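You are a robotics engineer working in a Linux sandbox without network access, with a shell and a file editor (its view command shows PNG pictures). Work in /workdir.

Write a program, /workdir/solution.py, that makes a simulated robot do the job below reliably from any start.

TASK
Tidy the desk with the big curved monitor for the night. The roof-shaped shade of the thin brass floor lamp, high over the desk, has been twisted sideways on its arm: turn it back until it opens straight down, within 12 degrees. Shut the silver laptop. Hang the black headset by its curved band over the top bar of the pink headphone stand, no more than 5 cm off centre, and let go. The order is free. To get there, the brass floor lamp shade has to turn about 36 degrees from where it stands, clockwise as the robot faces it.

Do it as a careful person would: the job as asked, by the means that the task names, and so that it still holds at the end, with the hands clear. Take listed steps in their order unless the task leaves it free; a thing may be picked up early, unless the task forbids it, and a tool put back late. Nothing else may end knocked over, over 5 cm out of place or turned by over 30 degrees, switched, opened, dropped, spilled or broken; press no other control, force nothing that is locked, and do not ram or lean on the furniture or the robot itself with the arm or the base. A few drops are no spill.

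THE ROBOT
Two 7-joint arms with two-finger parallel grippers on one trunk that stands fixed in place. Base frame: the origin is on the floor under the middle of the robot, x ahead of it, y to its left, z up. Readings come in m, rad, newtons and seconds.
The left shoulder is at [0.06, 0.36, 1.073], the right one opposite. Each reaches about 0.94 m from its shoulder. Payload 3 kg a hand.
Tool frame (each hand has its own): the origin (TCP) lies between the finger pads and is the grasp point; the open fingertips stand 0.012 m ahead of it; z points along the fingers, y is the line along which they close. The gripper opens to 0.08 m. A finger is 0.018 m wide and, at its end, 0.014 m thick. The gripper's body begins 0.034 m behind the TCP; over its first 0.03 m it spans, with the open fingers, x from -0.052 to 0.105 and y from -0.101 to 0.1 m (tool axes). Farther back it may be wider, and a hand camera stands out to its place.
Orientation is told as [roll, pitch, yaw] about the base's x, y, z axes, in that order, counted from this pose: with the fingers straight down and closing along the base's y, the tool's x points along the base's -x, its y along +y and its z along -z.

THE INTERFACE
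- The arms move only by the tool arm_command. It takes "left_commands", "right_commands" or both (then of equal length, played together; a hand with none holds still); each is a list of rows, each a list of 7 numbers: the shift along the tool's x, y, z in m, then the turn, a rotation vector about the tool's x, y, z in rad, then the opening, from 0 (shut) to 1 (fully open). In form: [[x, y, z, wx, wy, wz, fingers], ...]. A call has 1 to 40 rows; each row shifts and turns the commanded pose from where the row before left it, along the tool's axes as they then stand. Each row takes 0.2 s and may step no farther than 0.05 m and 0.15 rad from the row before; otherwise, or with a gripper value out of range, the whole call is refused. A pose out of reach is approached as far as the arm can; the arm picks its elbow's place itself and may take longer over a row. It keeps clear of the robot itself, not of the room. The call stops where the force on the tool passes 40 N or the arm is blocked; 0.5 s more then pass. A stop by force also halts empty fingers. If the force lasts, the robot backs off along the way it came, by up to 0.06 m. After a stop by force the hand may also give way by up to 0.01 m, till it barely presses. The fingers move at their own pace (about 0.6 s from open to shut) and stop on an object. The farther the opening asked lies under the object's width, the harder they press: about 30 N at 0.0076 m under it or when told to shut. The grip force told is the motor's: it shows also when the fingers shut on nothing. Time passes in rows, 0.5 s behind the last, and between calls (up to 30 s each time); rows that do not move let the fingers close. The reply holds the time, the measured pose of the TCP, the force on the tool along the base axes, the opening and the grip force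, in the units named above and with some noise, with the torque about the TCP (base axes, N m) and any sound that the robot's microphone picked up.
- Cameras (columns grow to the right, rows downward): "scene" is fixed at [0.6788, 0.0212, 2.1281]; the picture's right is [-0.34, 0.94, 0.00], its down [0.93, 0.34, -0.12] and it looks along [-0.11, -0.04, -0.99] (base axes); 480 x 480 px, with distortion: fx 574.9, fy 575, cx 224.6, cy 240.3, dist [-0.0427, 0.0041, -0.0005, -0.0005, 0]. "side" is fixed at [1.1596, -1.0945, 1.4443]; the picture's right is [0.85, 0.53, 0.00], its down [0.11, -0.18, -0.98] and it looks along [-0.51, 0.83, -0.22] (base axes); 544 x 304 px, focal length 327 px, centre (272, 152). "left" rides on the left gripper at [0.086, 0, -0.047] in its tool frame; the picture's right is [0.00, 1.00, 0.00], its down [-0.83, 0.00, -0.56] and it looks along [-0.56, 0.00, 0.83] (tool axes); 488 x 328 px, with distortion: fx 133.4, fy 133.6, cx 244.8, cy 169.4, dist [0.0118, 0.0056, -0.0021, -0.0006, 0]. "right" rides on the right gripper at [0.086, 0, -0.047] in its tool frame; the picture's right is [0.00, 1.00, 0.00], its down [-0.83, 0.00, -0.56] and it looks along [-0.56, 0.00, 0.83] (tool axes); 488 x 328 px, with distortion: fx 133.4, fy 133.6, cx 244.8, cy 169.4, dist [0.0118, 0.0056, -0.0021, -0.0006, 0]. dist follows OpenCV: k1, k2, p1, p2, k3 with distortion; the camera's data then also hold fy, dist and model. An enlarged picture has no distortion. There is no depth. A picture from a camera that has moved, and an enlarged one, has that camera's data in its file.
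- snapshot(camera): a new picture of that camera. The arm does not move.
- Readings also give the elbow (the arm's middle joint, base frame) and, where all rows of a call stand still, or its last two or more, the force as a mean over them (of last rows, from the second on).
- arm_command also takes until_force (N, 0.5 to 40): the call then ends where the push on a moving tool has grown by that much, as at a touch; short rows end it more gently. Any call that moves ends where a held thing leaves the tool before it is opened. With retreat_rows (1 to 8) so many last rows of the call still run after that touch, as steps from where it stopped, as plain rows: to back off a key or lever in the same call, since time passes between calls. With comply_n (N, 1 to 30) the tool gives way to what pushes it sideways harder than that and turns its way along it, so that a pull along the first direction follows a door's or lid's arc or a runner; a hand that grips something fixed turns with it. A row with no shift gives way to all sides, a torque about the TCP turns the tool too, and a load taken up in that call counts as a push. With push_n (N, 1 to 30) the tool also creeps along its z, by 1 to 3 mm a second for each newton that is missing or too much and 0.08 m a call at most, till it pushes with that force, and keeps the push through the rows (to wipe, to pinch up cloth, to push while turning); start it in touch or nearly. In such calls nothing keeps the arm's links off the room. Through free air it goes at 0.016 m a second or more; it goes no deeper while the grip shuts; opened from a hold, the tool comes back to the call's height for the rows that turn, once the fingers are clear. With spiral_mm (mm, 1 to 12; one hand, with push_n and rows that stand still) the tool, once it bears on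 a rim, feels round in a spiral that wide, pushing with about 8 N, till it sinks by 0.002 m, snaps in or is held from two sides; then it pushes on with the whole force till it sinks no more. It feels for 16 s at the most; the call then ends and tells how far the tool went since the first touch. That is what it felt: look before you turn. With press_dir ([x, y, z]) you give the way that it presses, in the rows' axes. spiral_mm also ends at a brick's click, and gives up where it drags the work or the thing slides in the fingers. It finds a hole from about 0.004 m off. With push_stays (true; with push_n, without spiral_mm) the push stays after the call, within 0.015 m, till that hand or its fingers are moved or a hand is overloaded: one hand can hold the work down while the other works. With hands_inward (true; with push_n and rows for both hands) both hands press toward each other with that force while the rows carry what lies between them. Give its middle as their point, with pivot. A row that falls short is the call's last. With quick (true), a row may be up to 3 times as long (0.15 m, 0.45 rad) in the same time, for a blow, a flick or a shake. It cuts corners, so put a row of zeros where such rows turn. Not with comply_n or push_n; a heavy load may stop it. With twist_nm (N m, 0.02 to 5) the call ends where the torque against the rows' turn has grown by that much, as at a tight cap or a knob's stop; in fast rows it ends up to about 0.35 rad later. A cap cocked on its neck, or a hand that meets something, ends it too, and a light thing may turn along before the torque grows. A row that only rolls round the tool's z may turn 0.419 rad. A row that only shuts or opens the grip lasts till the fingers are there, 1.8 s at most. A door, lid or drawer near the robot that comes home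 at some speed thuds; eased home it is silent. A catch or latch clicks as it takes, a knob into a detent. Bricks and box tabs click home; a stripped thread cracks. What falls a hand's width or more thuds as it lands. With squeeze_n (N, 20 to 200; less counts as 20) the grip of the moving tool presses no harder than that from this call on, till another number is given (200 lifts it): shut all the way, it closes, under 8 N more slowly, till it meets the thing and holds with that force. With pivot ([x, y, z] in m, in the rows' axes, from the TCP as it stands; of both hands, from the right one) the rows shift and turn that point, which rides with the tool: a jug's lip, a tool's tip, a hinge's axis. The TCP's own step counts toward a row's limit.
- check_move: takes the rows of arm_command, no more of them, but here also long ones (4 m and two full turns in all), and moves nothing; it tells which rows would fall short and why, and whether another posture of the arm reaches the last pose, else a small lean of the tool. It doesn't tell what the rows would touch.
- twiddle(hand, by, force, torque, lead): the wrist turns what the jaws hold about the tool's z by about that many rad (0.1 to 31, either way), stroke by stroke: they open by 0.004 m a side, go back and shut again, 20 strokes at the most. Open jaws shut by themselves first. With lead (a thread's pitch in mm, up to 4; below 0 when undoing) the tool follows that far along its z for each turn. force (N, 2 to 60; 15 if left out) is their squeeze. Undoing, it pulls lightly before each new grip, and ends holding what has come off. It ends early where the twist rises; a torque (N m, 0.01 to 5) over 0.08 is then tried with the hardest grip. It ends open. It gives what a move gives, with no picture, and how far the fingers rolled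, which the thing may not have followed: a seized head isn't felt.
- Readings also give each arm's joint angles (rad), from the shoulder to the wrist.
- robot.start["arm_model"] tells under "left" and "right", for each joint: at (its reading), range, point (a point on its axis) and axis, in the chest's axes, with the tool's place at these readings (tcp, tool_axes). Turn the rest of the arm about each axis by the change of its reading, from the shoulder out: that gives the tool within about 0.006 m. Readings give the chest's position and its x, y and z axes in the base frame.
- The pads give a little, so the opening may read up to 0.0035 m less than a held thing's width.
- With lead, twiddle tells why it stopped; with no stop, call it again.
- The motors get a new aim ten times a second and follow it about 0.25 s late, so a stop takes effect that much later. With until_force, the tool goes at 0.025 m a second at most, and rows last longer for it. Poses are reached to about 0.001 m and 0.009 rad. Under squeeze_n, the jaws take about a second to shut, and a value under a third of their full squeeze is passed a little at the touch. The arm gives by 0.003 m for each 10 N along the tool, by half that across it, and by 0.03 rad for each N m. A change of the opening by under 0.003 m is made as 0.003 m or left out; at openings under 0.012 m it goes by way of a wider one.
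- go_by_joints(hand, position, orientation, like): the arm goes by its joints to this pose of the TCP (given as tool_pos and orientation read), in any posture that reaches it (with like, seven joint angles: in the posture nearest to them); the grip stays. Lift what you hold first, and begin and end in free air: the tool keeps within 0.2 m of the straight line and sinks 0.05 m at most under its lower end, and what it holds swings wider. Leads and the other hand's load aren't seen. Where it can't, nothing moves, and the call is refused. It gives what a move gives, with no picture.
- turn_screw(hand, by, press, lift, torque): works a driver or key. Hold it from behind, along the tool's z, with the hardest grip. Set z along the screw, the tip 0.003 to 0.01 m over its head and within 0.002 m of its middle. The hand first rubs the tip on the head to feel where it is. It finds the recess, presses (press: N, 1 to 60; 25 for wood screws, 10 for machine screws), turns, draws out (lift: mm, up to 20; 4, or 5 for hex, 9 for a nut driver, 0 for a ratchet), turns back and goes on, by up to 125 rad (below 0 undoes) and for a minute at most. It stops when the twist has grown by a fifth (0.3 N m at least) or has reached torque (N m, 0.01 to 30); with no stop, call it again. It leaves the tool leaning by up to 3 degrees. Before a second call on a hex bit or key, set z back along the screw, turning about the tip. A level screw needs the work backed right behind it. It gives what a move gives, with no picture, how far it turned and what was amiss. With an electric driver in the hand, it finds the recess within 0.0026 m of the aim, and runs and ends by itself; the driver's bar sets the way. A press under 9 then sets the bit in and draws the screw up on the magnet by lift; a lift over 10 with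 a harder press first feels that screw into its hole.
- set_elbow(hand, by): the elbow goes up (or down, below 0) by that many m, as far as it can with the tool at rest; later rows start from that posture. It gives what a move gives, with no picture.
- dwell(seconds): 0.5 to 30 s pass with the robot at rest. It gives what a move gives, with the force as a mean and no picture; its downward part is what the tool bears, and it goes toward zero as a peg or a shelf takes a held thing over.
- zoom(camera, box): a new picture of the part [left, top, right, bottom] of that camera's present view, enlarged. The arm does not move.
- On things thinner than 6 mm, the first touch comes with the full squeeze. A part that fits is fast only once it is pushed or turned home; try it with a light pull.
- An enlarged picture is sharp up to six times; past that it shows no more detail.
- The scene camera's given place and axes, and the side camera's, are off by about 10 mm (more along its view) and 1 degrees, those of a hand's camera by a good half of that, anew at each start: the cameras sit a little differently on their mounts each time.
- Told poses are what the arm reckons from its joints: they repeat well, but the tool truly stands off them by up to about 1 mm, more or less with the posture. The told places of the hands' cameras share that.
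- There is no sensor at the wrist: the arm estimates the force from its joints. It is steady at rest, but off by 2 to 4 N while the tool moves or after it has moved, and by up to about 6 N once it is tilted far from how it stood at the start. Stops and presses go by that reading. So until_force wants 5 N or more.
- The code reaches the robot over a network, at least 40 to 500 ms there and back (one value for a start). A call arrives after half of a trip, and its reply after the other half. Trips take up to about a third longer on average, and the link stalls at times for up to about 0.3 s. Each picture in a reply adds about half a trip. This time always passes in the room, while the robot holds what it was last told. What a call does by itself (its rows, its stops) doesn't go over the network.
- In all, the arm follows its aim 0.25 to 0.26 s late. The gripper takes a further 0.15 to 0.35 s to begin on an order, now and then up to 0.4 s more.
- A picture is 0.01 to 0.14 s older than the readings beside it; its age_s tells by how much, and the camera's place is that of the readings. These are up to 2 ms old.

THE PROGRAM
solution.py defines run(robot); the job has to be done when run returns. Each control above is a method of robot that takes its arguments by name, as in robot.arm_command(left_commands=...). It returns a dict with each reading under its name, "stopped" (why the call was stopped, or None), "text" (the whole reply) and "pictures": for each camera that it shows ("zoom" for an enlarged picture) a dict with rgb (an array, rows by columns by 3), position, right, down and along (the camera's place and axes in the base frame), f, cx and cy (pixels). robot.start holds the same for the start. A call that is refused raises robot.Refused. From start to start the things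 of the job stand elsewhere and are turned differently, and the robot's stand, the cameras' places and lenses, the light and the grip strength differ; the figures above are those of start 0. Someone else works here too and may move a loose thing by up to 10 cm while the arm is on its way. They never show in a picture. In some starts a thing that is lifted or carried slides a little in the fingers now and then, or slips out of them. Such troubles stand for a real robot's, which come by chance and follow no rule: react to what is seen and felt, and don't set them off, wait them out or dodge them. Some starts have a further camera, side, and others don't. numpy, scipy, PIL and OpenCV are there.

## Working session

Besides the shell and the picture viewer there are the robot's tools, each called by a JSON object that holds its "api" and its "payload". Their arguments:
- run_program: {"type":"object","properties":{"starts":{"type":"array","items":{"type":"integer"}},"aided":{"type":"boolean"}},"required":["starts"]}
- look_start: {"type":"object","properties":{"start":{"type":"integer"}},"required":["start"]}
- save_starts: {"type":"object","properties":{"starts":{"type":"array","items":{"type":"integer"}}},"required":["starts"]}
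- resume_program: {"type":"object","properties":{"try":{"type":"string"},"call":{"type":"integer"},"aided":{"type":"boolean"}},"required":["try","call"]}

Start 0 reads:
time: 0.0
left_tool_pos: [0.3129, 0.1226, 1.4809]
left_orientation: [0.0, 0.0, 0.0]
left_contact_force: [0.0, 0.0, 0.0]
left_moment: [0.0, 0.0, 0.0]
left_finger_gap: 0.0801
left_grasp_force: 0.1
left_joint angles: [0.504, -0.284, 0.166, 1.236, 0.056, 2.187, 0.696]
left_elbow: [0.0441, 0.3531, 1.3991]
right_tool_pos: [0.2975, -0.156, 1.4809]
right_orientation: [0.0, 0.0, 0.0]
right_contact_force: [0.0, 0.0, 0.0]
right_moment: [0.0, 0.0, 0.0]
right_finger_gap: 0.0801
right_grasp_force: 0.1
right_joint angles: [0.524, -0.377, 0.108, 1.321, 0.049, 2.196, 0.653]
right_elbow: [0.0211, -0.372, 1.397]
chest position: [-0.0, -0.0, 1.0728]
chest axes: [[1.0, -0.0004, 0.0], [0.0004, 1.0, 0.0], [0.0, 0.0, 1.0]]
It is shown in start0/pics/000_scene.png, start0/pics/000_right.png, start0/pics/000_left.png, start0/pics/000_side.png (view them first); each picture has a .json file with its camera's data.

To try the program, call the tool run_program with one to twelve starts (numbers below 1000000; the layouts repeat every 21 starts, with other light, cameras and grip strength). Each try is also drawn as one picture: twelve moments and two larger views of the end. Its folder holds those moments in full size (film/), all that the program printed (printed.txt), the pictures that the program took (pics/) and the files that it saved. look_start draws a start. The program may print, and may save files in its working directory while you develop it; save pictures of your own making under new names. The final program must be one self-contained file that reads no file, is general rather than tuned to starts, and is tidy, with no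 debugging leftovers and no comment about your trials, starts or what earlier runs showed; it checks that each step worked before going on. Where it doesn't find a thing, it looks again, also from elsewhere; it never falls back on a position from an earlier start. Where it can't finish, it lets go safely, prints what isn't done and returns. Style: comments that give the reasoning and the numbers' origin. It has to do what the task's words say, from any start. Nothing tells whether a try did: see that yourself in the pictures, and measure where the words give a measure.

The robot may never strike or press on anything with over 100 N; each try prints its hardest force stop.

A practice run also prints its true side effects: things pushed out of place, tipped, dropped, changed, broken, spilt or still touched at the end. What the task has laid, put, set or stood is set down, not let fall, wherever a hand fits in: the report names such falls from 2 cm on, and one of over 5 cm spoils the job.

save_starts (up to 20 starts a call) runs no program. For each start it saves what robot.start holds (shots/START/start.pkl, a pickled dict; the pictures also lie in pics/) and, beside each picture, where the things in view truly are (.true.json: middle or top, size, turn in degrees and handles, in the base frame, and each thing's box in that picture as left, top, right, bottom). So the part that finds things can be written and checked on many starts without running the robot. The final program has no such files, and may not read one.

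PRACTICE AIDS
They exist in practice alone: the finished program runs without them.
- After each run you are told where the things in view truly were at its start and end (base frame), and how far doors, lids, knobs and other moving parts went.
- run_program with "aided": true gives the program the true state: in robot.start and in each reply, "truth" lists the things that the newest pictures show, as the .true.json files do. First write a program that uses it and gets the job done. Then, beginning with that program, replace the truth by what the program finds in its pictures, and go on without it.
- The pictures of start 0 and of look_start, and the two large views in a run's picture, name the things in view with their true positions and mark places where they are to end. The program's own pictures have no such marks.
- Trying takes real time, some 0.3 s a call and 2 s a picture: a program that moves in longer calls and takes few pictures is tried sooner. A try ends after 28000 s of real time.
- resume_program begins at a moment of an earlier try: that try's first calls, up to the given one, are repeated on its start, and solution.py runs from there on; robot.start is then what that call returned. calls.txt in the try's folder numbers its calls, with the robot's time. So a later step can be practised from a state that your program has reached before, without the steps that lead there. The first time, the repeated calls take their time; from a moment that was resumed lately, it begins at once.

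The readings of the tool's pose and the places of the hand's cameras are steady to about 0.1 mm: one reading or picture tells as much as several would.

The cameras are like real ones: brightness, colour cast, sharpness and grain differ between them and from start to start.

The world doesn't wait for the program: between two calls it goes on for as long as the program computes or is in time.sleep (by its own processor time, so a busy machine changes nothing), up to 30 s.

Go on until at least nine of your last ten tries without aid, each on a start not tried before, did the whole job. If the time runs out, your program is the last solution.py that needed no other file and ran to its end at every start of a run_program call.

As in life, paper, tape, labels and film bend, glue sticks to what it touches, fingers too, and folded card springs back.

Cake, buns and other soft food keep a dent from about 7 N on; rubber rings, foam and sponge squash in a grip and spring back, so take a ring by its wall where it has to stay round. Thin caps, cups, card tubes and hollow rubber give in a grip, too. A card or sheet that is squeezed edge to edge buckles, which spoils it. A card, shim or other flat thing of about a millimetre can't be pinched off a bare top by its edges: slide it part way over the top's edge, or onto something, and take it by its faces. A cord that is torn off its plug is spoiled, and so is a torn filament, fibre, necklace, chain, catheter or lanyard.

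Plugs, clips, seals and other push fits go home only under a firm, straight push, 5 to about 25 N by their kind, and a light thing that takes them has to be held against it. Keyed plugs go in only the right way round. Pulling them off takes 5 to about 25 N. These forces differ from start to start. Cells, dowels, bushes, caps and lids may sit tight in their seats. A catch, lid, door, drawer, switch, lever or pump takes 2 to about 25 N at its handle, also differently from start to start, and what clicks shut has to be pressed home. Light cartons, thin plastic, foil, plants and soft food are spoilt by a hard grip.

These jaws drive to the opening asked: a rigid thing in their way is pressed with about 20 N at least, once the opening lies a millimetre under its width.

```bash
cd /workdir; ls -laR . | head -50; for f in start0/pics/*.json; do echo $f; cat $f; echo; done; nproc; python3 -c "import cv2, scipy, numpy, sys; print(cv2.__version__, scipy.__version__, numpy.__version__, sys.version)"; pip list 2>/dev/null
```

```text
.:
total 16
drwxr-xr-x  4 agent agent 4096 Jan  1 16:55 .
drwxr-xr-x 22 root  root  4096 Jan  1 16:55 ..
drwxr-xr-x  2 agent agent 4096 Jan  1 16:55 pics
drwxr-xr-x  3 agent agent 4096 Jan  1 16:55 start0

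./pics:
total 8
drwxr-xr-x 2 agent agent 4096 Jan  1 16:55 .
drwxr-xr-x 4 agent agent 4096 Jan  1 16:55 ..

./start0:
total 12
drwxr-xr-x 3 agent agent 4096 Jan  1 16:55 .
drwxr-xr-x 4 agent agent 4096 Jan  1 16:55 ..
drwxr-xr-x 2 agent agent 4096 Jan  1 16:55 pics

./start0/pics:
total 1176
drwxr-xr-x 2 agent agent   4096 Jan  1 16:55 .
drwxr-xr-x 3 agent agent   4096 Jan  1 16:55 ..
-rw-r--r-- 1 agent agent    274 Jan  1  1970 000_left.json
-rw-r--r-- 1 agent agent 267851 Jan  1  1970 000_left.png
-rw-r--r-- 1 agent agent    275 Jan  1  1970 000_right.json
-rw-r--r-- 1 agent agent 222877 Jan  1  1970 000_right.png
-rw-r--r-- 1 agent agent    278 Jan  1  1970 000_scene.json
-rw-r--r-- 1 agent agent 362038 Jan  1  1970 000_scene.png
-rw-r--r-- 1 agent agent    198 Jan  1  1970 000_side.json
-rw-r--r-- 1 agent agent 317511 Jan  1  1970 000_side.png
start0/pics/000_left.json
{"position": [0.2264, 0.1221, 1.5289], "right": [0.0005, 1.0, 0.0009], "down": [0.8273, -0.0011, 0.5617], "along": [0.5617, 0.0004, -0.8273], "f": 133.4, "cx": 244.8, "cy": 169.4, "fy": 133.6, "dist": [0.0118, 0.0056, -0.0021, -0.0006, 0], "model": "radial", "age_s": 0.047}
start0/pics/000_right.json
{"position": [0.2127, -0.1565, 1.5289], "right": [0.0006, 1.0, 0.0006], "down": [0.8276, -0.0009, 0.5613], "along": [0.5613, 0.0001, -0.8276], "f": 133.4, "cx": 244.8, "cy": 169.4, "fy": 133.6, "dist": [0.0118, 0.0056, -0.0021, -0.0006, 0], "model": "radial", "age_s": 0.049}
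start0/pics/000_scene.json
{"position": [0.6788, 0.0212, 2.1281], "right": [-0.3401, 0.9404, 0.0], "down": [0.9333, 0.3376, -0.1222], "along": [-0.1149, -0.0416, -0.9925], "f": 574.9, "cx": 224.6, "cy": 240.3, "fy": 575.0, "dist": [-0.0427, 0.0041, -0.0005, -0.0005, 0], "model": "radial", "age_s": 0.056}
start0/pics/000_side.json
{"position": [1.1596, -1.0945, 1.4443], "right": [0.8506, 0.5259, 0.0], "down": [0.1131, -0.1829, -0.9766], "along": [-0.5136, 0.8306, -0.2151], "f": 327.3, "cx": 272.0, "cy": 152.0, "age_s": 0.046}
2
4.12.0 1.16.1 2.3.5 3.13.15 (main, Aug  5 2026, 12:25:43) [GCC 15.3.0]
```

View /workdir/start0/pics/000_scene.png

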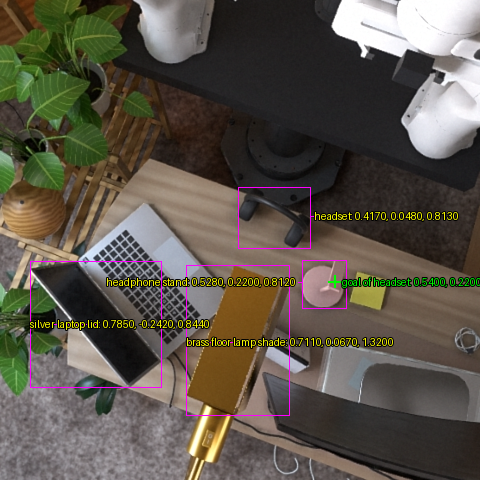

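View /workdir/start0/pics/000_side.png

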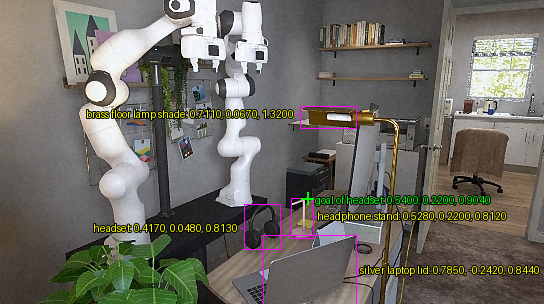

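View /workdir/start0/pics/000_left.png

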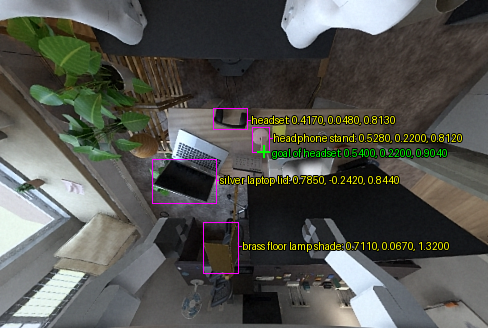

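View /workdir/start0/pics/000_right.png

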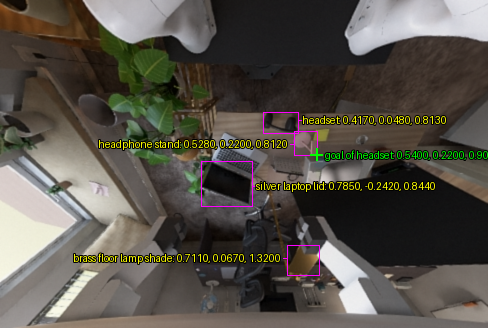

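{"api": "save_starts", "payload": {"starts": [0,1,2,3,4,5,6,7,8,9,10,11,12,13,14,15,16,17,18,19]}}

```text
shots/0: start.pkl, pics/000_scene.true.json, pics/000_right.true.json, pics/000_left.true.json, pics/000_side.true.json
shots/1: start.pkl, pics/000_scene.true.json, pics/000_right.true.json, pics/000_left.true.json, pics/000_side.true.json
shots/2: start.pkl, pics/000_scene.true.json, pics/000_right.true.json, pics/000_left.true.json, pics/000_side.true.json
shots/3: start.pkl, pics/000_scene.true.json, pics/000_right.true.json, pics/000_left.true.json, pics/000_side.true.json
shots/4: start.pkl, pics/000_scene.true.json, pics/000_right.true.json, pics/000_left.true.json, pics/000_side.true.json
shots/5: start.pkl, pics/000_scene.true.json, pics/000_right.true.json, pics/000_left.true.json, pics/000_side.true.json
shots/6: start.pkl, pics/000_scene.true.json, pics/000_right.true.json, pics/000_left.true.json, pics/000_side.true.json
shots/7: start.pkl, pics/000_scene.true.json, pics/000_right.true.json, pics/000_left.true.json, pics/000_side.true.json
shots/8: start.pkl, pics/000_scene.true.json, pics/000_right.true.json, pics/000_left.true.json, pics/000_side.true.json
shots/9: start.pkl, pics/000_scene.true.json, pics/000_right.true.json, pics/000_left.true.json, pics/000_side.true.json
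shots/10: start.pkl, pics/000_scene.true.json, pics/000_right.true.json, pics/000_left.true.json, pics/000_side.true.json
shots/11: start.pkl, pics/000_scene.true.json, pics/000_right.true.json, pics/000_left.true.json, pics/000_side.true.json
shots/12: start.pkl, pics/000_scene.true.json, pics/000_right.true.json, pics/000_left.true.json, pics/000_side.true.json
shots/13: start.pkl, pics/000_scene.true.json, pics/000_right.true.json, pics/000_left.true.json, pics/000_side.true.json
shots/14: start.pkl, pics/000_scene.true.json, pics/000_right.true.json, pics/000_left.true.json, pics/000_side.true.json
shots/15: start.pkl, pics/000_scene.true.json, pics/000_right.true.json, pics/000_left.true.json, pics/000_side.true.json
shots/16: start.pkl, pics/000_scene.true.json, pics/000_right.true.json, pics/000_left.true.json, pics/000_side.true.json
shots/17: start.pkl, pics/000_scene.true.json, pics/000_right.true.json, pics/000_left.true.json, pics/000_side.true.json
shots/18: start.pkl, pics/000_scene.true.json, pics/000_right.true.json, pics/000_left.true.json, pics/000_side.true.json
shots/19: start.pkl, pics/000_scene.true.json, pics/000_right.true.json, pics/000_left.true.json, pics/000_side.true.json
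```

```bash
cd /workdir; ls shots/0 shots/0/pics shots/1/pics; cat shots/0/pics/000_scene.true.json; echo; python3 -c "
import pickle
s=pickle.load(open('shots/0/start.pkl','rb'))
for k,v in s.items():
    if k=='pictures':
        for c,p in v.items(): print(c,{a:(b.shape if a=='rgb' else b) for a,b in p.items()})
    else: print(k, repr(v))
"
```

```text
shots/0:
pics
start.pkl

shots/0/pics:
000_left.json
000_left.png
000_left.true.json
000_right.json
000_right.png
000_right.true.json
000_scene.json
000_scene.png
000_scene.true.json
000_side.json
000_side.png
000_side.true.json

shots/1/pics:
000_left.json
000_left.png
000_left.true.json
000_right.json
000_right.png
000_right.true.json
000_scene.json
000_scene.png
000_scene.true.json
000_side.json
000_side.png
000_side.true.json
{"time_s": 0.0, "things": [{"name": "brass floor lamp shade", "centre": [0.711, 0.067, 1.32], "moves": "turns", "axis": [1.0, 0.0, 0.0], "pivot": [0.802, 0.06, 1.31], "now": -36.0, "shut_open": [-40.0, 40.0], "box": [186, 265, 289, 415]}, {"name": "silver laptop lid", "centre": [0.785, -0.242, 0.844], "handles": [[0.809, -0.255, 0.952]], "moves": "turns", "axis": [0.47, 0.88, 0.0], "pivot": [0.759, -0.228, 0.736], "now": 104.1, "shut_open": [0.0, 130.0], "box": [30, 261, 161, 387]}, {"name": "headset", "centre": [0.417, 0.048, 0.813], "size": [0.084, 0.171, 0.186], "yaw": -9.0, "tilt": 0, "foot_top_z": [0.72, 0.906], "box": [238, 187, 310, 248]}, {"name": "headphone stand", "centre": [0.528, 0.22, 0.812], "size": [0.104, 0.104, 0.182], "yaw": -90.0, "tilt": 1, "foot_top_z": [0.72, 0.904], "box": [302, 260, 346, 308]}]}
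stopped None
text 'time: 0.0\nleft_tool_pos: [0.3129, 0.1226, 1.4809]\nleft_orientation: [0.0, 0.0, 0.0]\nleft_contact_force: [0.0, 0.0, 0.0]\nleft_moment: [0.0, 0.0, 0.0]\nleft_finger_gap: 0.0801\nleft_grasp_force: 0.1\nleft_joint angles: [0.504, -0.284, 0.166, 1.236, 0.056, 2.187, 0.696]\nleft_elbow: [0.0441, 0.3531, 1.3991]\nright_tool_pos: [0.2975, -0.156, 1.4809]\nright_orientation: [0.0, 0.0, 0.0]\nright_contact_force: [0.0, 0.0, 0.0]\nright_moment: [0.0, 0.0, 0.0]\nright_finger_gap: 0.0801\nright_grasp_force: 0.1\nright_joint angles: [0.524, -0.377, 0.108, 1.321, 0.049, 2.196, 0.653]\nright_elbow: [0.0211, -0.372, 1.397]\nchest position: [-0.0, -0.0, 1.0728]\nchest axes: [[1.0, -0.0004, 0.0], [0.0004, 1.0, 0.0], [0.0, 0.0, 1.0]]'
time 0.0
left_tool_pos [0.3129, 0.1226, 1.4809]
left_orientation [0.0, 0.0, 0.0]
left_contact_force [0.0, 0.0, 0.0]
left_moment [0.0, 0.0, 0.0]
left_finger_gap 0.0801
left_grasp_force 0.1
left_joint angles [0.504, -0.284, 0.166, 1.236, 0.056, 2.187, 0.696]
left_elbow [0.0441, 0.3531, 1.3991]
right_tool_pos [0.2975, -0.156, 1.4809]
right_orientation [0.0, 0.0, 0.0]
right_contact_force [0.0, 0.0, 0.0]
right_moment [0.0, 0.0, 0.0]
right_finger_gap 0.0801
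right_grasp_force 0.1
right_joint angles [0.524, -0.377, 0.108, 1.321, 0.049, 2.196, 0.653]
right_elbow [0.0211, -0.372, 1.397]
chest position [-0.0, -0.0, 1.0728]
chest axes [[1.0, -0.0004, 0.0], [0.0004, 1.0, 0.0], [0.0, 0.0, 1.0]]
scene {'position': array([0.6788, 0.0212, 2.1281]), 'right': array([-0.3401,  0.9404,  0.    ]), 'down': array([ 0.9333,  0.3376, -0.1222]), 'along': array([-0.1149, -0.0416, -0.9925]), 'f': 574.9, 'cx': 224.6, 'cy': 240.3, 'fy': 575.0, 'dist': array([-0.0427,  0.0041, -0.0005, -0.0005,  0.    ]), 'model': 'radial', 'age_s': 0.056, 'rgb': (480, 480, 3)}
right {'position': array([ 0.2127, -0.1565,  1.5289]), 'right': array([6.e-04, 1.e+00, 6.e-04]), 'down': array([ 0.8276, -0.0009,  0.5613]), 'along': array([ 5.613e-01,  1.000e-04, -8.276e-01]), 'f': 133.4, 'cx': 244.8, 'cy': 169.4, 'fy': 133.6, 'dist': array([ 0.0118,  0.0056, -0.0021, -0.0006,  0.    ]), 'model': 'radial', 'age_s': 0.049, 'rgb': (328, 488, 3)}
left {'position': array([0.2264, 0.1221, 1.5289]), 'right': array([5.e-04, 1.e+00, 9.e-04]), 'down': array([ 0.8273, -0.0011,  0.5617]), 'along': array([ 5.617e-01,  4.000e-04, -8.273e-01]), 'f': 133.4, 'cx': 244.8, 'cy': 169.4, 'fy': 133.6, 'dist': array([ 0.0118,  0.0056, -0.0021, -0.0006,  0.    ]), 'model': 'radial', 'age_s': 0.047, 'rgb': (328, 488, 3)}
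side {'position': array([ 1.1596, -1.0945,  1.4443]), 'right': array([0.8506, 0.5259, 0.    ]), 'down': array([ 0.1131, -0.1829, -0.9766]), 'along': array([-0.5136,  0.8306, -0.2151]), 'f': 327.3, 'cx': 272.0, 'cy': 152.0, 'age_s': 0.046, 'rgb': (304, 544, 3)}
arm_model {'left': {'at': [0.50423, -0.28431, 0.16581, 1.23499, 0.05655, 2.18672, 0.69569], 'range': [[-2.86234, 2.86234], [-1.72788, 1.72788], [-2.86234, 2.86234], [0.10472, 3.03687], [-2.86234, 2.86234], [-0.57596, 3.12414], [-3.64774, 2.07694]], 'point': [[0.06, 0.36, 0.0], [0.06, 0.36, 0.0], [-0.0176, 0.4028, 0.3033], [0.0442, 0.3532, 0.3261], [0.2453, 0.179, 0.6151], [0.2453, 0.179, 0.6151], [0.3128, 0.1227, 0.5081]], 'axis': [[0.0, 0.0, -1.0], [0.4831, 0.8756, 0.0], [0.2456, -0.1355, -0.9599], [0.6151, 0.7871, 0.0463], [-0.6265, 0.5236, -0.5774], [0.6412, 0.7674, 0.0002], [0.0002, -0.0004, 1.0]], 'slides': [False, False, False, False, False, False, False], 'tcp': [0.3128, 0.1227, 0.4081], 'tool_axes': [[-1.0, 0.0003, 0.0002], [0.0003, 1.0, 0.0004], [-0.0002, 0.0004, -1.0]]}, 'right': {'at': [0.5243, -0.37751, 0.10751, 1.32209, 0.04869, 2.19475, 0.6531], 'range': [[-2.86234, 2.86234], [-1.72788, 1.72788], [-2.86234, 2.86234], [0.10472, 3.03687], [-2.86234, 2.86234], [-0.57596, 3.12414], [-3.64774, 2.07694]], 'point': [[0.06, -0.36, 0.0], [0.06, -0.36, 0.0], [-0.0408, -0.4183, 0.2938], [0.0208, -0.3725, 0.324], [0.2277, -0.2092, 0.6151], [0.2277, -0.2092, 0.6151], [0.2976, -0.1557, 0.5081]], 'axis': [[0.0, 0.0, 1.0], [-0.5006, 0.8657, 0.0], [-0.319, -0.1845, 0.9296], [-0.5841, 0.8107, -0.0396], [0.6449, 0.4931, 0.584], [-0.6074, 0.7944, 0.0], [-0.0003, -0.0002, -1.0]], 'slides': [False, False, False, False, False, False, False], 'tcp': [0.2976, -0.1558, 0.4081], 'tool_axes': [[-1.0, 0.0003, 0.0003], [0.0003, 1.0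, -0.0002], [-0.0003, -0.0002, -1.0]]}}
```

```bash
cd /workdir; python3 -c "
import pickle,json,glob
import numpy as np
for i in range(20):
    s=pickle.load(open(f'shots/{i}/start.pkl','rb'))
    T={}
    for f in glob.glob(f'shots/{i}/pics/*.true.json'):
        for t in json.load(open(f))['things']: T[t['name']]=t
    print('==',i,list(s['pictures']),s['left_tool_pos'],s['right_tool_pos'],s['chest position'],s['chest axes'][0], 'scene',s['pictures']['scene']['position'],s['pictures']['scene']['along'],s['pictures']['scene']['f'])
    for n,t in T.items():
        print('   ',{k:v for k,v in t.items() if k not in('box','moves','shut_open')})
"

```

```text
== 0 ['scene', 'right', 'left', 'side'] [0.3129, 0.1226, 1.4809] [0.2975, -0.156, 1.4809] [-0.0, -0.0, 1.0728] [1.0, -0.0004, 0.0] scene [0.6788 0.0212 2.1281] [-0.1149 -0.0416 -0.9925] 574.9
    {'name': 'brass floor lamp shade', 'centre': [0.711, 0.067, 1.32], 'axis': [1.0, 0.0, 0.0], 'pivot': [0.802, 0.06, 1.31], 'now': -36.0}
    {'name': 'silver laptop lid', 'centre': [0.785, -0.242, 0.844], 'handles': [[0.809, -0.255, 0.952]], 'axis': [0.47, 0.88, 0.0], 'pivot': [0.759, -0.228, 0.736], 'now': 104.1}
    {'name': 'headset', 'centre': [0.417, 0.048, 0.813], 'size': [0.084, 0.171, 0.186], 'yaw': -9.0, 'tilt': 0, 'foot_top_z': [0.72, 0.906]}
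    {'name': 'headphone stand', 'centre': [0.528, 0.22, 0.812], 'size': [0.104, 0.104, 0.182], 'yaw': -90.0, 'tilt': 1, 'foot_top_z': [0.72, 0.904]}
== 1 ['scene', 'right', 'left', 'side'] [0.3164, 0.115, 1.4812] [0.2828, -0.181, 1.4814] [-0.0001, 0.0001, 1.0731] [1.0, -0.0004, 0.0] scene [ 0.3473 -0.1323  2.1202] [ 0.2696  0.1528 -0.9508] 522.0
    {'name': 'brass floor lamp shade', 'centre': [0.661, 0.017, 1.32], 'axis': [1.0, 0.0, 0.0], 'pivot': [0.752, 0.01, 1.31], 'now': -36.0}
    {'name': 'silver laptop lid', 'centre': [0.735, -0.292, 0.844], 'handles': [[0.759, -0.305, 0.952]], 'axis': [0.47, 0.88, 0.0], 'pivot': [0.709, -0.278, 0.736], 'now': 104.1}
    {'name': 'headset', 'centre': [0.407, 0.027, 0.813], 'size': [0.084, 0.171, 0.186], 'yaw': 90.0, 'tilt': 0, 'foot_top_z': [0.72, 0.906]}
    {'name': 'headphone stand', 'centre': [0.478, 0.17, 0.812], 'size': [0.104, 0.104, 0.182], 'yaw': -90.0, 'tilt': 1, 'foot_top_z': [0.72, 0.904]}
== 2 ['scene', 'right', 'left', 'side'] [0.312, 0.1249, 1.4812] [0.2925, -0.1656, 1.481] [0.0, 0.0001, 1.073] [1.0, -0.0004, 0.0] scene [ 0.8465 -0.101   2.0631] [-0.3959  0.0413 -0.9174] 529.1
    {'name': 'brass floor lamp shade', 'centre': [0.661, 0.017, 1.32], 'axis': [1.0, 0.0, 0.0], 'pivot': [0.752, 0.01, 1.31], 'now': -36.0}
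    {'name': 'silver laptop lid', 'centre': [0.735, -0.292, 0.844], 'handles': [[0.759, -0.305, 0.952]], 'axis': [0.47, 0.88, 0.0], 'pivot': [0.709, -0.278, 0.736], 'now': 104.1}
    {'name': 'headset', 'centre': [0.37, -0.046, 0.813], 'size': [0.084, 0.171, 0.186], 'yaw': 0.0, 'tilt': 0, 'foot_top_z': [0.72, 0.906]}
    {'name': 'headphone stand', 'centre': [0.478, 0.17, 0.812], 'size': [0.104, 0.104, 0.182], 'yaw': -90.0, 'tilt': 1, 'foot_top_z': [0.72, 0.904]}
== 3 ['scene', 'right', 'left', 'side'] [0.3291, 0.0658, 1.4816] [0.2921, -0.1656, 1.4813] [0.0001, -0.0002, 1.0731] [1.0, 0.0, 0.0] scene [ 0.7079 -0.2404  2.0879] [-0.2413  0.178  -0.954 ] 480.1
    {'name': 'brass floor lamp shade', 'centre': [0.611, -0.033, 1.32], 'axis': [1.0, 0.0, 0.0], 'pivot': [0.702, -0.04, 1.31], 'now': -36.0}
    {'name': 'silver laptop lid', 'centre': [0.686, -0.342, 0.844], 'handles': [[0.709, -0.354, 0.952]], 'axis': [0.47, 0.88, 0.0], 'pivot': [0.659, -0.328, 0.736], 'now': 104.1}
    {'name': 'headset', 'centre': [0.317, -0.054, 0.813], 'size': [0.084, 0.171, 0.186], 'yaw': 175.0, 'tilt': 0, 'foot_top_z': [0.72, 0.906]}
    {'name': 'headphone stand', 'centre': [0.428, 0.12, 0.812], 'size': [0.104, 0.104, 0.182], 'yaw': -90.0, 'tilt': 1, 'foot_top_z': [0.72, 0.904]}
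    {'name': 'brass floor lamp switch', 'centre': [0.741, -0.04, 1.337], 'handles': [[0.748, -0.04, 1.342]], 'axis': [0.0, 1.0, 0.0], 'pivot': [0.742, -0.04, 1.334], 'now': -12.0}
== 4 ['scene', 'right', 'left', 'side'] [0.3312, 0.0554, 1.4809] [0.3, -0.1514, 1.481] [0.0, 0.0001, 1.073] [1.0, 0.0, 0.0] scene [ 0.7335 -0.2127  2.1105] [-0.1758  0.1621 -0.971 ] 451.8
    {'name': 'brass floor lamp shade', 'centre': [0.711, -0.033, 1.32], 'axis': [1.0, 0.0, 0.0], 'pivot': [0.802, -0.04, 1.31], 'now': -36.0}
    {'name': 'silver laptop lid', 'centre': [0.786, -0.342, 0.844], 'handles': [[0.809, -0.354, 0.952]], 'axis': [0.47, 0.88, 0.0], 'pivot': [0.759, -0.328, 0.736], 'now': 104.1}
    {'name': 'headset', 'centre': [0.45, -0.015, 0.813], 'size': [0.084, 0.171, 0.186], 'yaw': -86.0, 'tilt': 0, 'foot_top_z': [0.72, 0.906]}
    {'name': 'headphone stand', 'centre': [0.528, 0.12, 0.812], 'size': [0.104, 0.104, 0.182], 'yaw': -90.0, 'tilt': 1, 'foot_top_z': [0.72, 0.904]}
== 5 ['scene', 'right', 'left', 'side'] [0.3035, 0.1441, 1.5043] [0.3027, -0.1449, 1.481] [-0.0001, -0.0, 1.073] [1.0, 0.0, 0.0] scene [0.5873 0.3134 2.0839] [-0.0844 -0.2745 -0.9579] 498.4
    {'name': 'brass floor lamp shade', 'centre': [0.711, 0.067, 1.32], 'axis': [1.0, 0.0, 0.0], 'pivot': [0.802, 0.06, 1.31], 'now': -36.0}
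    {'name': 'silver laptop lid', 'centre': [0.786, -0.242, 0.844], 'handles': [[0.809, -0.254, 0.952]], 'axis': [0.47, 0.88, 0.0], 'pivot': [0.759, -0.228, 0.736], 'now': 104.1}
    {'name': 'headset', 'centre': [0.46, 0.092, 0.813], 'size': [0.084, 0.171, 0.186], 'yaw': -94.0, 'tilt': 0, 'foot_top_z': [0.72, 0.906]}
    {'name': 'headphone stand', 'centre': [0.528, 0.22, 0.812], 'size': [0.104, 0.104, 0.182], 'yaw': -90.0, 'tilt': 1, 'foot_top_z': [0.72, 0.904]}
== 6 ['scene', 'right', 'left', 'side'] [0.316, 0.1131, 1.481] [0.3021, -0.1469, 1.5069] [-0.0003, 0.0, 1.0729] [1.0, -0.0004, 0.0] scene [ 0.6248 -0.1541  2.1219] [-0.1014  0.1369 -0.9854] 473.9
    {'name': 'brass floor lamp shade', 'centre': [0.661, 0.017, 1.32], 'axis': [1.0, 0.0, 0.0], 'pivot': [0.752, 0.01, 1.31], 'now': -36.0}
    {'name': 'silver laptop lid', 'centre': [0.735, -0.292, 0.844], 'handles': [[0.759, -0.305, 0.952]], 'axis': [0.47, 0.88, 0.0], 'pivot': [0.709, -0.278, 0.736], 'now': 104.1}
    {'name': 'headset', 'centre': [0.395, 0.048, 0.813], 'size': [0.084, 0.171, 0.186], 'yaw': 89.0, 'tilt': 0, 'foot_top_z': [0.72, 0.906]}
    {'name': 'headphone stand', 'centre': [0.478, 0.17, 0.812], 'size': [0.104, 0.104, 0.182], 'yaw': -90.0, 'tilt': 1, 'foot_top_z': [0.72, 0.904]}
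== 7 ['scene', 'right', 'left', 'side'] [0.3291, 0.0685, 1.4812] [0.3104, -0.2687, 1.4813] [0.0, 0.0, 1.0731] [1.0, 0.0, 0.0] scene [ 0.5026 -0.4876  2.068 ] [-0.0222  0.3993 -0.9166] 531.6
    {'name': 'brass floor lamp shade', 'centre': [0.611, -0.083, 1.32], 'axis': [1.0, 0.0, 0.0], 'pivot': [0.702, -0.09, 1.31], 'now': -36.0}
    {'name': 'silver laptop lid', 'centre': [0.686, -0.392, 0.844], 'handles': [[0.709, -0.404, 0.952]], 'axis': [0.47, 0.88, 0.0], 'pivot': [0.659, -0.378, 0.736], 'now': 104.1}
    {'name': 'headset', 'centre': [0.355, -0.051, 0.813], 'size': [0.084, 0.171, 0.186], 'yaw': 84.0, 'tilt': 0, 'foot_top_z': [0.72, 0.906]}
    {'name': 'headphone stand', 'centre': [0.428, 0.07, 0.812], 'size': [0.104, 0.104, 0.182], 'yaw': -90.0, 'tilt': 1, 'foot_top_z': [0.72, 0.904]}
== 8 ['scene', 'right', 'left', 'side'] [0.3349, 0.0246, 1.4809] [0.3115, -0.2677, 1.5163] [-0.0001, -0.0001, 1.0729] [1.0, 0.0, 0.0] scene [ 0.7156 -0.2947  2.1005] [-0.1939  0.1932 -0.9618] 459.6
    {'name': 'brass floor lamp shade', 'centre': [0.661, -0.083, 1.32], 'axis': [1.0, 0.0, 0.0], 'pivot': [0.752, -0.09, 1.31], 'now': -36.0}
    {'name': 'silver laptop lid', 'centre': [0.736, -0.392, 0.844], 'handles': [[0.759, -0.404, 0.952]], 'axis': [0.47, 0.88, 0.0], 'pivot': [0.709, -0.378, 0.736], 'now': 104.1}
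    {'name': 'headset', 'centre': [0.359, -0.178, 0.813], 'size': [0.084, 0.171, 0.186], 'yaw': 178.0, 'tilt': 0, 'foot_top_z': [0.72, 0.906]}
    {'name': 'headphone stand', 'centre': [0.478, 0.07, 0.812], 'size': [0.104, 0.104, 0.182], 'yaw': -90.0, 'tilt': 1, 'foot_top_z': [0.72, 0.904]}
== 9 ['scene', 'right', 'left', 'side'] [0.3307, 0.0613, 1.4804] [0.2917, -0.1679, 1.4817] [0.0, -0.0, 1.0729] [1.0, -0.0004, 0.0] scene [ 0.5905 -0.2339  2.1213] [-0.0458  0.1448 -0.9884] 560.5
    {'name': 'brass floor lamp shade', 'centre': [0.661, -0.033, 1.32], 'axis': [1.0, 0.0, 0.0], 'pivot': [0.752, -0.04, 1.31], 'now': -36.0}
    {'name': 'silver laptop lid', 'centre': [0.735, -0.342, 0.844], 'handles': [[0.759, -0.355, 0.952]], 'axis': [0.47, 0.88, 0.0], 'pivot': [0.709, -0.328, 0.736], 'now': 104.1}
    {'name': 'headset', 'centre': [0.415, -0.001, 0.813], 'size': [0.084, 0.171, 0.186], 'yaw': 93.0, 'tilt': 0, 'foot_top_z': [0.72, 0.906]}
    {'name': 'headphone stand', 'centre': [0.478, 0.12, 0.812], 'size': [0.104, 0.104, 0.182], 'yaw': -90.0, 'tilt': 1, 'foot_top_z': [0.72, 0.904]}
== 10 ['scene', 'right', 'left', 'side'] [0.3294, 0.0656, 1.481] [0.3215, -0.255, 1.4805] [-0.0002, -0.0002, 1.0729] [1.0, 0.0, 0.0] scene [ 0.6845 -0.1523  2.1047] [-0.2366  0.063  -0.9696] 560.3
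    {'name': 'brass floor lamp shade', 'centre': [0.611, -0.033, 1.32], 'axis': [1.0, 0.0, 0.0], 'pivot': [0.702, -0.04, 1.31], 'now': -36.0}
    {'name': 'silver laptop lid', 'centre': [0.686, -0.342, 0.844], 'handles': [[0.709, -0.354, 0.952]], 'axis': [0.47, 0.88, 0.0], 'pivot': [0.659, -0.328, 0.736], 'now': 104.1}
    {'name': 'headset', 'centre': [0.312, -0.056, 0.813], 'size': [0.084, 0.171, 0.186], 'yaw': -5.0, 'tilt': 0, 'foot_top_z': [0.72, 0.906]}
    {'name': 'headphone stand', 'centre': [0.428, 0.12, 0.812], 'size': [0.104, 0.104, 0.182], 'yaw': -90.0, 'tilt': 1, 'foot_top_z': [0.72, 0.904]}
    {'name': 'brass floor lamp switch', 'centre': [0.741, -0.04, 1.337], 'handles': [[0.748, -0.04, 1.342]], 'axis': [0.0, 1.0, 0.0], 'pivot': [0.742, -0.04, 1.334], 'now': -12.0}
== 11 ['scene', 'right', 'left', 'side'] [0.3174, 0.1101, 1.4811] [0.2806, -0.1845, 1.4811] [0.0, -0.0001, 1.0728] [1.0, -0.0004, 0.0] scene [ 0.6781 -0.0681  2.1196] [-0.1771  0.0055 -0.9842] 644.3
    {'name': 'brass floor lamp shade', 'centre': [0.661, 0.017, 1.32], 'axis': [1.0, 0.0, 0.0], 'pivot': [0.752, 0.01, 1.31], 'now': -36.0}
    {'name': 'silver laptop lid', 'centre': [0.735, -0.292, 0.844], 'handles': [[0.759, -0.305, 0.952]], 'axis': [0.47, 0.88, 0.0], 'pivot': [0.709, -0.278, 0.736], 'now': 104.1}
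    {'name': 'headset', 'centre': [0.389, 0.052, 0.813], 'size': [0.084, 0.171, 0.186], 'yaw': 97.0, 'tilt': 0, 'foot_top_z': [0.72, 0.906]}
    {'name': 'headphone stand', 'centre': [0.478, 0.17, 0.812], 'size': [0.104, 0.104, 0.182], 'yaw': -90.0, 'tilt': 1, 'foot_top_z': [0.72, 0.904]}
== 12 ['scene', 'right', 'left', 'side'] [0.324, 0.086, 1.4812] [0.3121, -0.2668, 1.4814] [-0.0001, -0.0001, 1.073] [1.0, 0.0, 0.0] scene [ 0.5586 -0.3982  2.0776] [-0.0832  0.3469 -0.9342] 512.5
    {'name': 'brass floor lamp shade', 'centre': [0.611, -0.033, 1.32], 'axis': [1.0, 0.0, 0.0], 'pivot': [0.702, -0.04, 1.31], 'now': -36.0}
    {'name': 'silver laptop lid', 'centre': [0.686, -0.342, 0.844], 'handles': [[0.709, -0.354, 0.952]], 'axis': [0.47, 0.88, 0.0], 'pivot': [0.659, -0.328, 0.736], 'now': 104.1}
    {'name': 'headset', 'centre': [0.313, -0.146, 0.813], 'size': [0.084, 0.171, 0.186], 'yaw': -1.0, 'tilt': 0, 'foot_top_z': [0.72, 0.906]}
    {'name': 'headphone stand', 'centre': [0.428, 0.12, 0.812], 'size': [0.104, 0.104, 0.182], 'yaw': -90.0, 'tilt': 1, 'foot_top_z': [0.72, 0.904]}
== 13 ['scene', 'right', 'left', 'side'] [0.3266, 0.0765, 1.4815] [0.2914, -0.1683, 1.4814] [-0.0001, -0.0001, 1.0729] [1.0, -0.0004, 0.0] scene [0.7176 0.0211 2.0904] [-0.2949 -0.1447 -0.9445] 517.4
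    {'name': 'brass floor lamp shade', 'centre': [0.611, -0.033, 1.32], 'axis': [1.0, 0.0, 0.0], 'pivot': [0.702, -0.04, 1.31], 'now': -36.0}
    {'name': 'silver laptop lid', 'centre': [0.685, -0.342, 0.844], 'handles': [[0.709, -0.355, 0.952]], 'axis': [0.47, 0.88, 0.0], 'pivot': [0.659, -0.328, 0.736], 'now': 104.1}
    {'name': 'headset', 'centre': [0.317, -0.101, 0.813], 'size': [0.084, 0.171, 0.186], 'yaw': -177.0, 'tilt': 0, 'foot_top_z': [0.72, 0.906]}
    {'name': 'headphone stand', 'centre': [0.428, 0.12, 0.812], 'size': [0.104, 0.104, 0.182], 'yaw': -90.0, 'tilt': 1, 'foot_top_z': [0.72, 0.904]}
== 14 ['scene', 'right', 'left', 'side'] [0.2974, 0.1542, 1.4809] [0.3016, -0.1483, 1.4809] [0.0, 0.0, 1.073] [1.0, 0.0, 0.0] scene [0.6607 0.1313 2.1221] [-0.1638 -0.215  -0.9628] 516.8
    {'name': 'brass floor lamp shade', 'centre': [0.711, 0.067, 1.32], 'axis': [1.0, 0.0, 0.0], 'pivot': [0.802, 0.06, 1.31], 'now': -36.0}
    {'name': 'silver laptop lid', 'centre': [0.786, -0.242, 0.844], 'handles': [[0.809, -0.254, 0.952]], 'axis': [0.47, 0.88, 0.0], 'pivot': [0.759, -0.228, 0.736], 'now': 104.1}
    {'name': 'headset', 'centre': [0.424, 0.063, 0.813], 'size': [0.084, 0.171, 0.186], 'yaw': -4.0, 'tilt': 0, 'foot_top_z': [0.72, 0.906]}
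    {'name': 'headphone stand', 'centre': [0.528, 0.22, 0.812], 'size': [0.104, 0.104, 0.182], 'yaw': -90.0, 'tilt': 1, 'foot_top_z': [0.72, 0.904]}
== 15 ['scene', 'right', 'left', 'side'] [0.3284, 0.0713, 1.4808] [0.3042, -0.1437, 1.481] [0.0, 0.0001, 1.073] [1.0, 0.0, 0.0] scene [ 0.6909 -0.1033  2.1243] [-0.1243  0.0601 -0.9904] 534.6
    {'name': 'brass floor lamp shade', 'centre': [0.711, 0.017, 1.32], 'axis': [1.0, 0.0, 0.0], 'pivot': [0.802, 0.01, 1.31], 'now': -36.0}
    {'name': 'silver laptop lid', 'centre': [0.786, -0.292, 0.844], 'handles': [[0.809, -0.304, 0.952]], 'axis': [0.47, 0.88, 0.0], 'pivot': [0.759, -0.278, 0.736], 'now': 104.1}
    {'name': 'headset', 'centre': [0.5, -0.01, 0.813], 'size': [0.084, 0.171, 0.186], 'yaw': -180.0, 'tilt': 0, 'foot_top_z': [0.72, 0.906]}
    {'name': 'headphone stand', 'centre': [0.528, 0.17, 0.812], 'size': [0.104, 0.104, 0.182], 'yaw': -90.0, 'tilt': 1, 'foot_top_z': [0.72, 0.904]}
== 16 ['scene', 'right', 'left', 'side'] [0.3214, 0.0968, 1.4811] [0.3072, -0.1351, 1.4817] [-0.0002, 0.0, 1.073] [1.0, -0.0004, 0.0] scene [0.6669 0.0833 2.1135] [-0.2172 -0.1901 -0.9574] 506.0
    {'name': 'brass floor lamp shade', 'centre': [0.661, 0.017, 1.32], 'axis': [1.0, 0.0, 0.0], 'pivot': [0.752, 0.01, 1.31], 'now': -36.0}
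    {'name': 'silver laptop lid', 'centre': [0.735, -0.292, 0.844], 'handles': [[0.759, -0.305, 0.952]], 'axis': [0.47, 0.88, 0.0], 'pivot': [0.709, -0.278, 0.736], 'now': 104.1}
    {'name': 'headset', 'centre': [0.45, -0.01, 0.813], 'size': [0.084, 0.171, 0.186], 'yaw': 180.0, 'tilt': 0, 'foot_top_z': [0.72, 0.906]}
    {'name': 'headphone stand', 'centre': [0.478, 0.17, 0.812], 'size': [0.104, 0.104, 0.182], 'yaw': -90.0, 'tilt': 1, 'foot_top_z': [0.72, 0.904]}
== 17 ['scene', 'right', 'left', 'side'] [0.3194, 0.1045, 1.4809] [0.2879, -0.1728, 1.4812] [0.0001, -0.0001, 1.0729] [1.0, -0.0004, 0.0] scene [ 0.7002 -0.1412  2.12  ] [-0.1445  0.1369 -0.98  ] 452.1
    {'name': 'brass floor lamp shade', 'centre': [0.711, 0.017, 1.32], 'axis': [1.0, 0.0, 0.0], 'pivot': [0.802, 0.01, 1.31], 'now': -36.0}
    {'name': 'silver laptop lid', 'centre': [0.785, -0.292, 0.844], 'handles': [[0.809, -0.305, 0.952]], 'axis': [0.47, 0.88, 0.0], 'pivot': [0.759, -0.278, 0.736], 'now': 104.1}
    {'name': 'headset', 'centre': [0.5, -0.01, 0.813], 'size': [0.084, 0.171, 0.186], 'yaw': 180.0, 'tilt': 0, 'foot_top_z': [0.72, 0.906]}
    {'name': 'headphone stand', 'centre': [0.528, 0.17, 0.812], 'size': [0.104, 0.104, 0.182], 'yaw': -90.0, 'tilt': 1, 'foot_top_z': [0.72, 0.904]}
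== 18 ['scene', 'right', 'left', 'side'] [0.3169, 0.1118, 1.4808] [0.2794, -0.1862, 1.4812] [0.0, 0.0001, 1.0731] [1.0, -0.0004, 0.0] scene [ 0.6357 -0.1852  2.1159] [-0.111   0.1692 -0.9793] 475.5
    {'name': 'brass floor lamp shade', 'centre': [0.661, 0.017, 1.32], 'axis': [1.0, 0.0, 0.0], 'pivot': [0.752, 0.01, 1.31], 'now': -36.0}
    {'name': 'silver laptop lid', 'centre': [0.735, -0.292, 0.844], 'handles': [[0.759, -0.305, 0.952]], 'axis': [0.47, 0.88, 0.0], 'pivot': [0.709, -0.278, 0.736], 'now': 104.1}
    {'name': 'headset', 'centre': [0.45, -0.01, 0.813], 'size': [0.084, 0.171, 0.186], 'yaw': 180.0, 'tilt': 0, 'foot_top_z': [0.72, 0.906]}
    {'name': 'headphone stand', 'centre': [0.478, 0.17, 0.812], 'size': [0.104, 0.104, 0.182], 'yaw': -90.0, 'tilt': 1, 'foot_top_z': [0.72, 0.904]}
== 19 ['scene', 'right', 'left', 'side'] [0.3231, 0.0914, 1.4815] [0.2855, -0.1782, 1.4813] [0.0002, -0.0, 1.073] [1.0, -0.0004, 0.0] scene [ 0.2628 -0.1847  2.0951] [ 0.3751  0.2278 -0.8986] 513.2
    {'name': 'brass floor lamp shade', 'centre': [0.661, 0.017, 1.32], 'axis': [1.0, 0.0, 0.0], 'pivot': [0.752, 0.01, 1.31], 'now': -36.0}
    {'name': 'silver laptop lid', 'centre': [0.735, -0.292, 0.844], 'handles': [[0.759, -0.305, 0.952]], 'axis': [0.47, 0.88, 0.0], 'pivot': [0.709, -0.278, 0.736], 'now': 104.1}
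    {'name': 'headset', 'centre': [0.45, -0.01, 0.813], 'size': [0.084, 0.171, 0.186], 'yaw': 180.0, 'tilt': 0, 'foot_top_z': [0.72, 0.906]}
    {'name': 'headphone stand', 'centre': [0.478, 0.17, 0.812], 'size': [0.104, 0.104, 0.182], 'yaw': -90.0, 'tilt': 1, 'foot_top_z': [0.72, 0.904]}
```

```bash
cd /workdir; mkdir -p view; python3 -c "
import pickle,cv2
import numpy as np
ims=[]
for i in range(20):
    s=pickle.load(open(f'shots/{i}/start.pkl','rb'))
    im=s['pictures']['scene']['rgb'][:,:,::-1].copy()
    cv2.putText(im,str(i),(5,25),0,1,(0,255,255),2)
    ims.append(cv2.resize(im,(480,480)))
for k in range(2):
    g=ims[k*10:k*10+10]+[np.zeros_like(ims[0])]*2
    cv2.imwrite(f'view/scene{k}.png',np.vstack([np.hstack(g[r*4:r*4+4]) for r in range(3)]))
"

```

```text
(no output)
```

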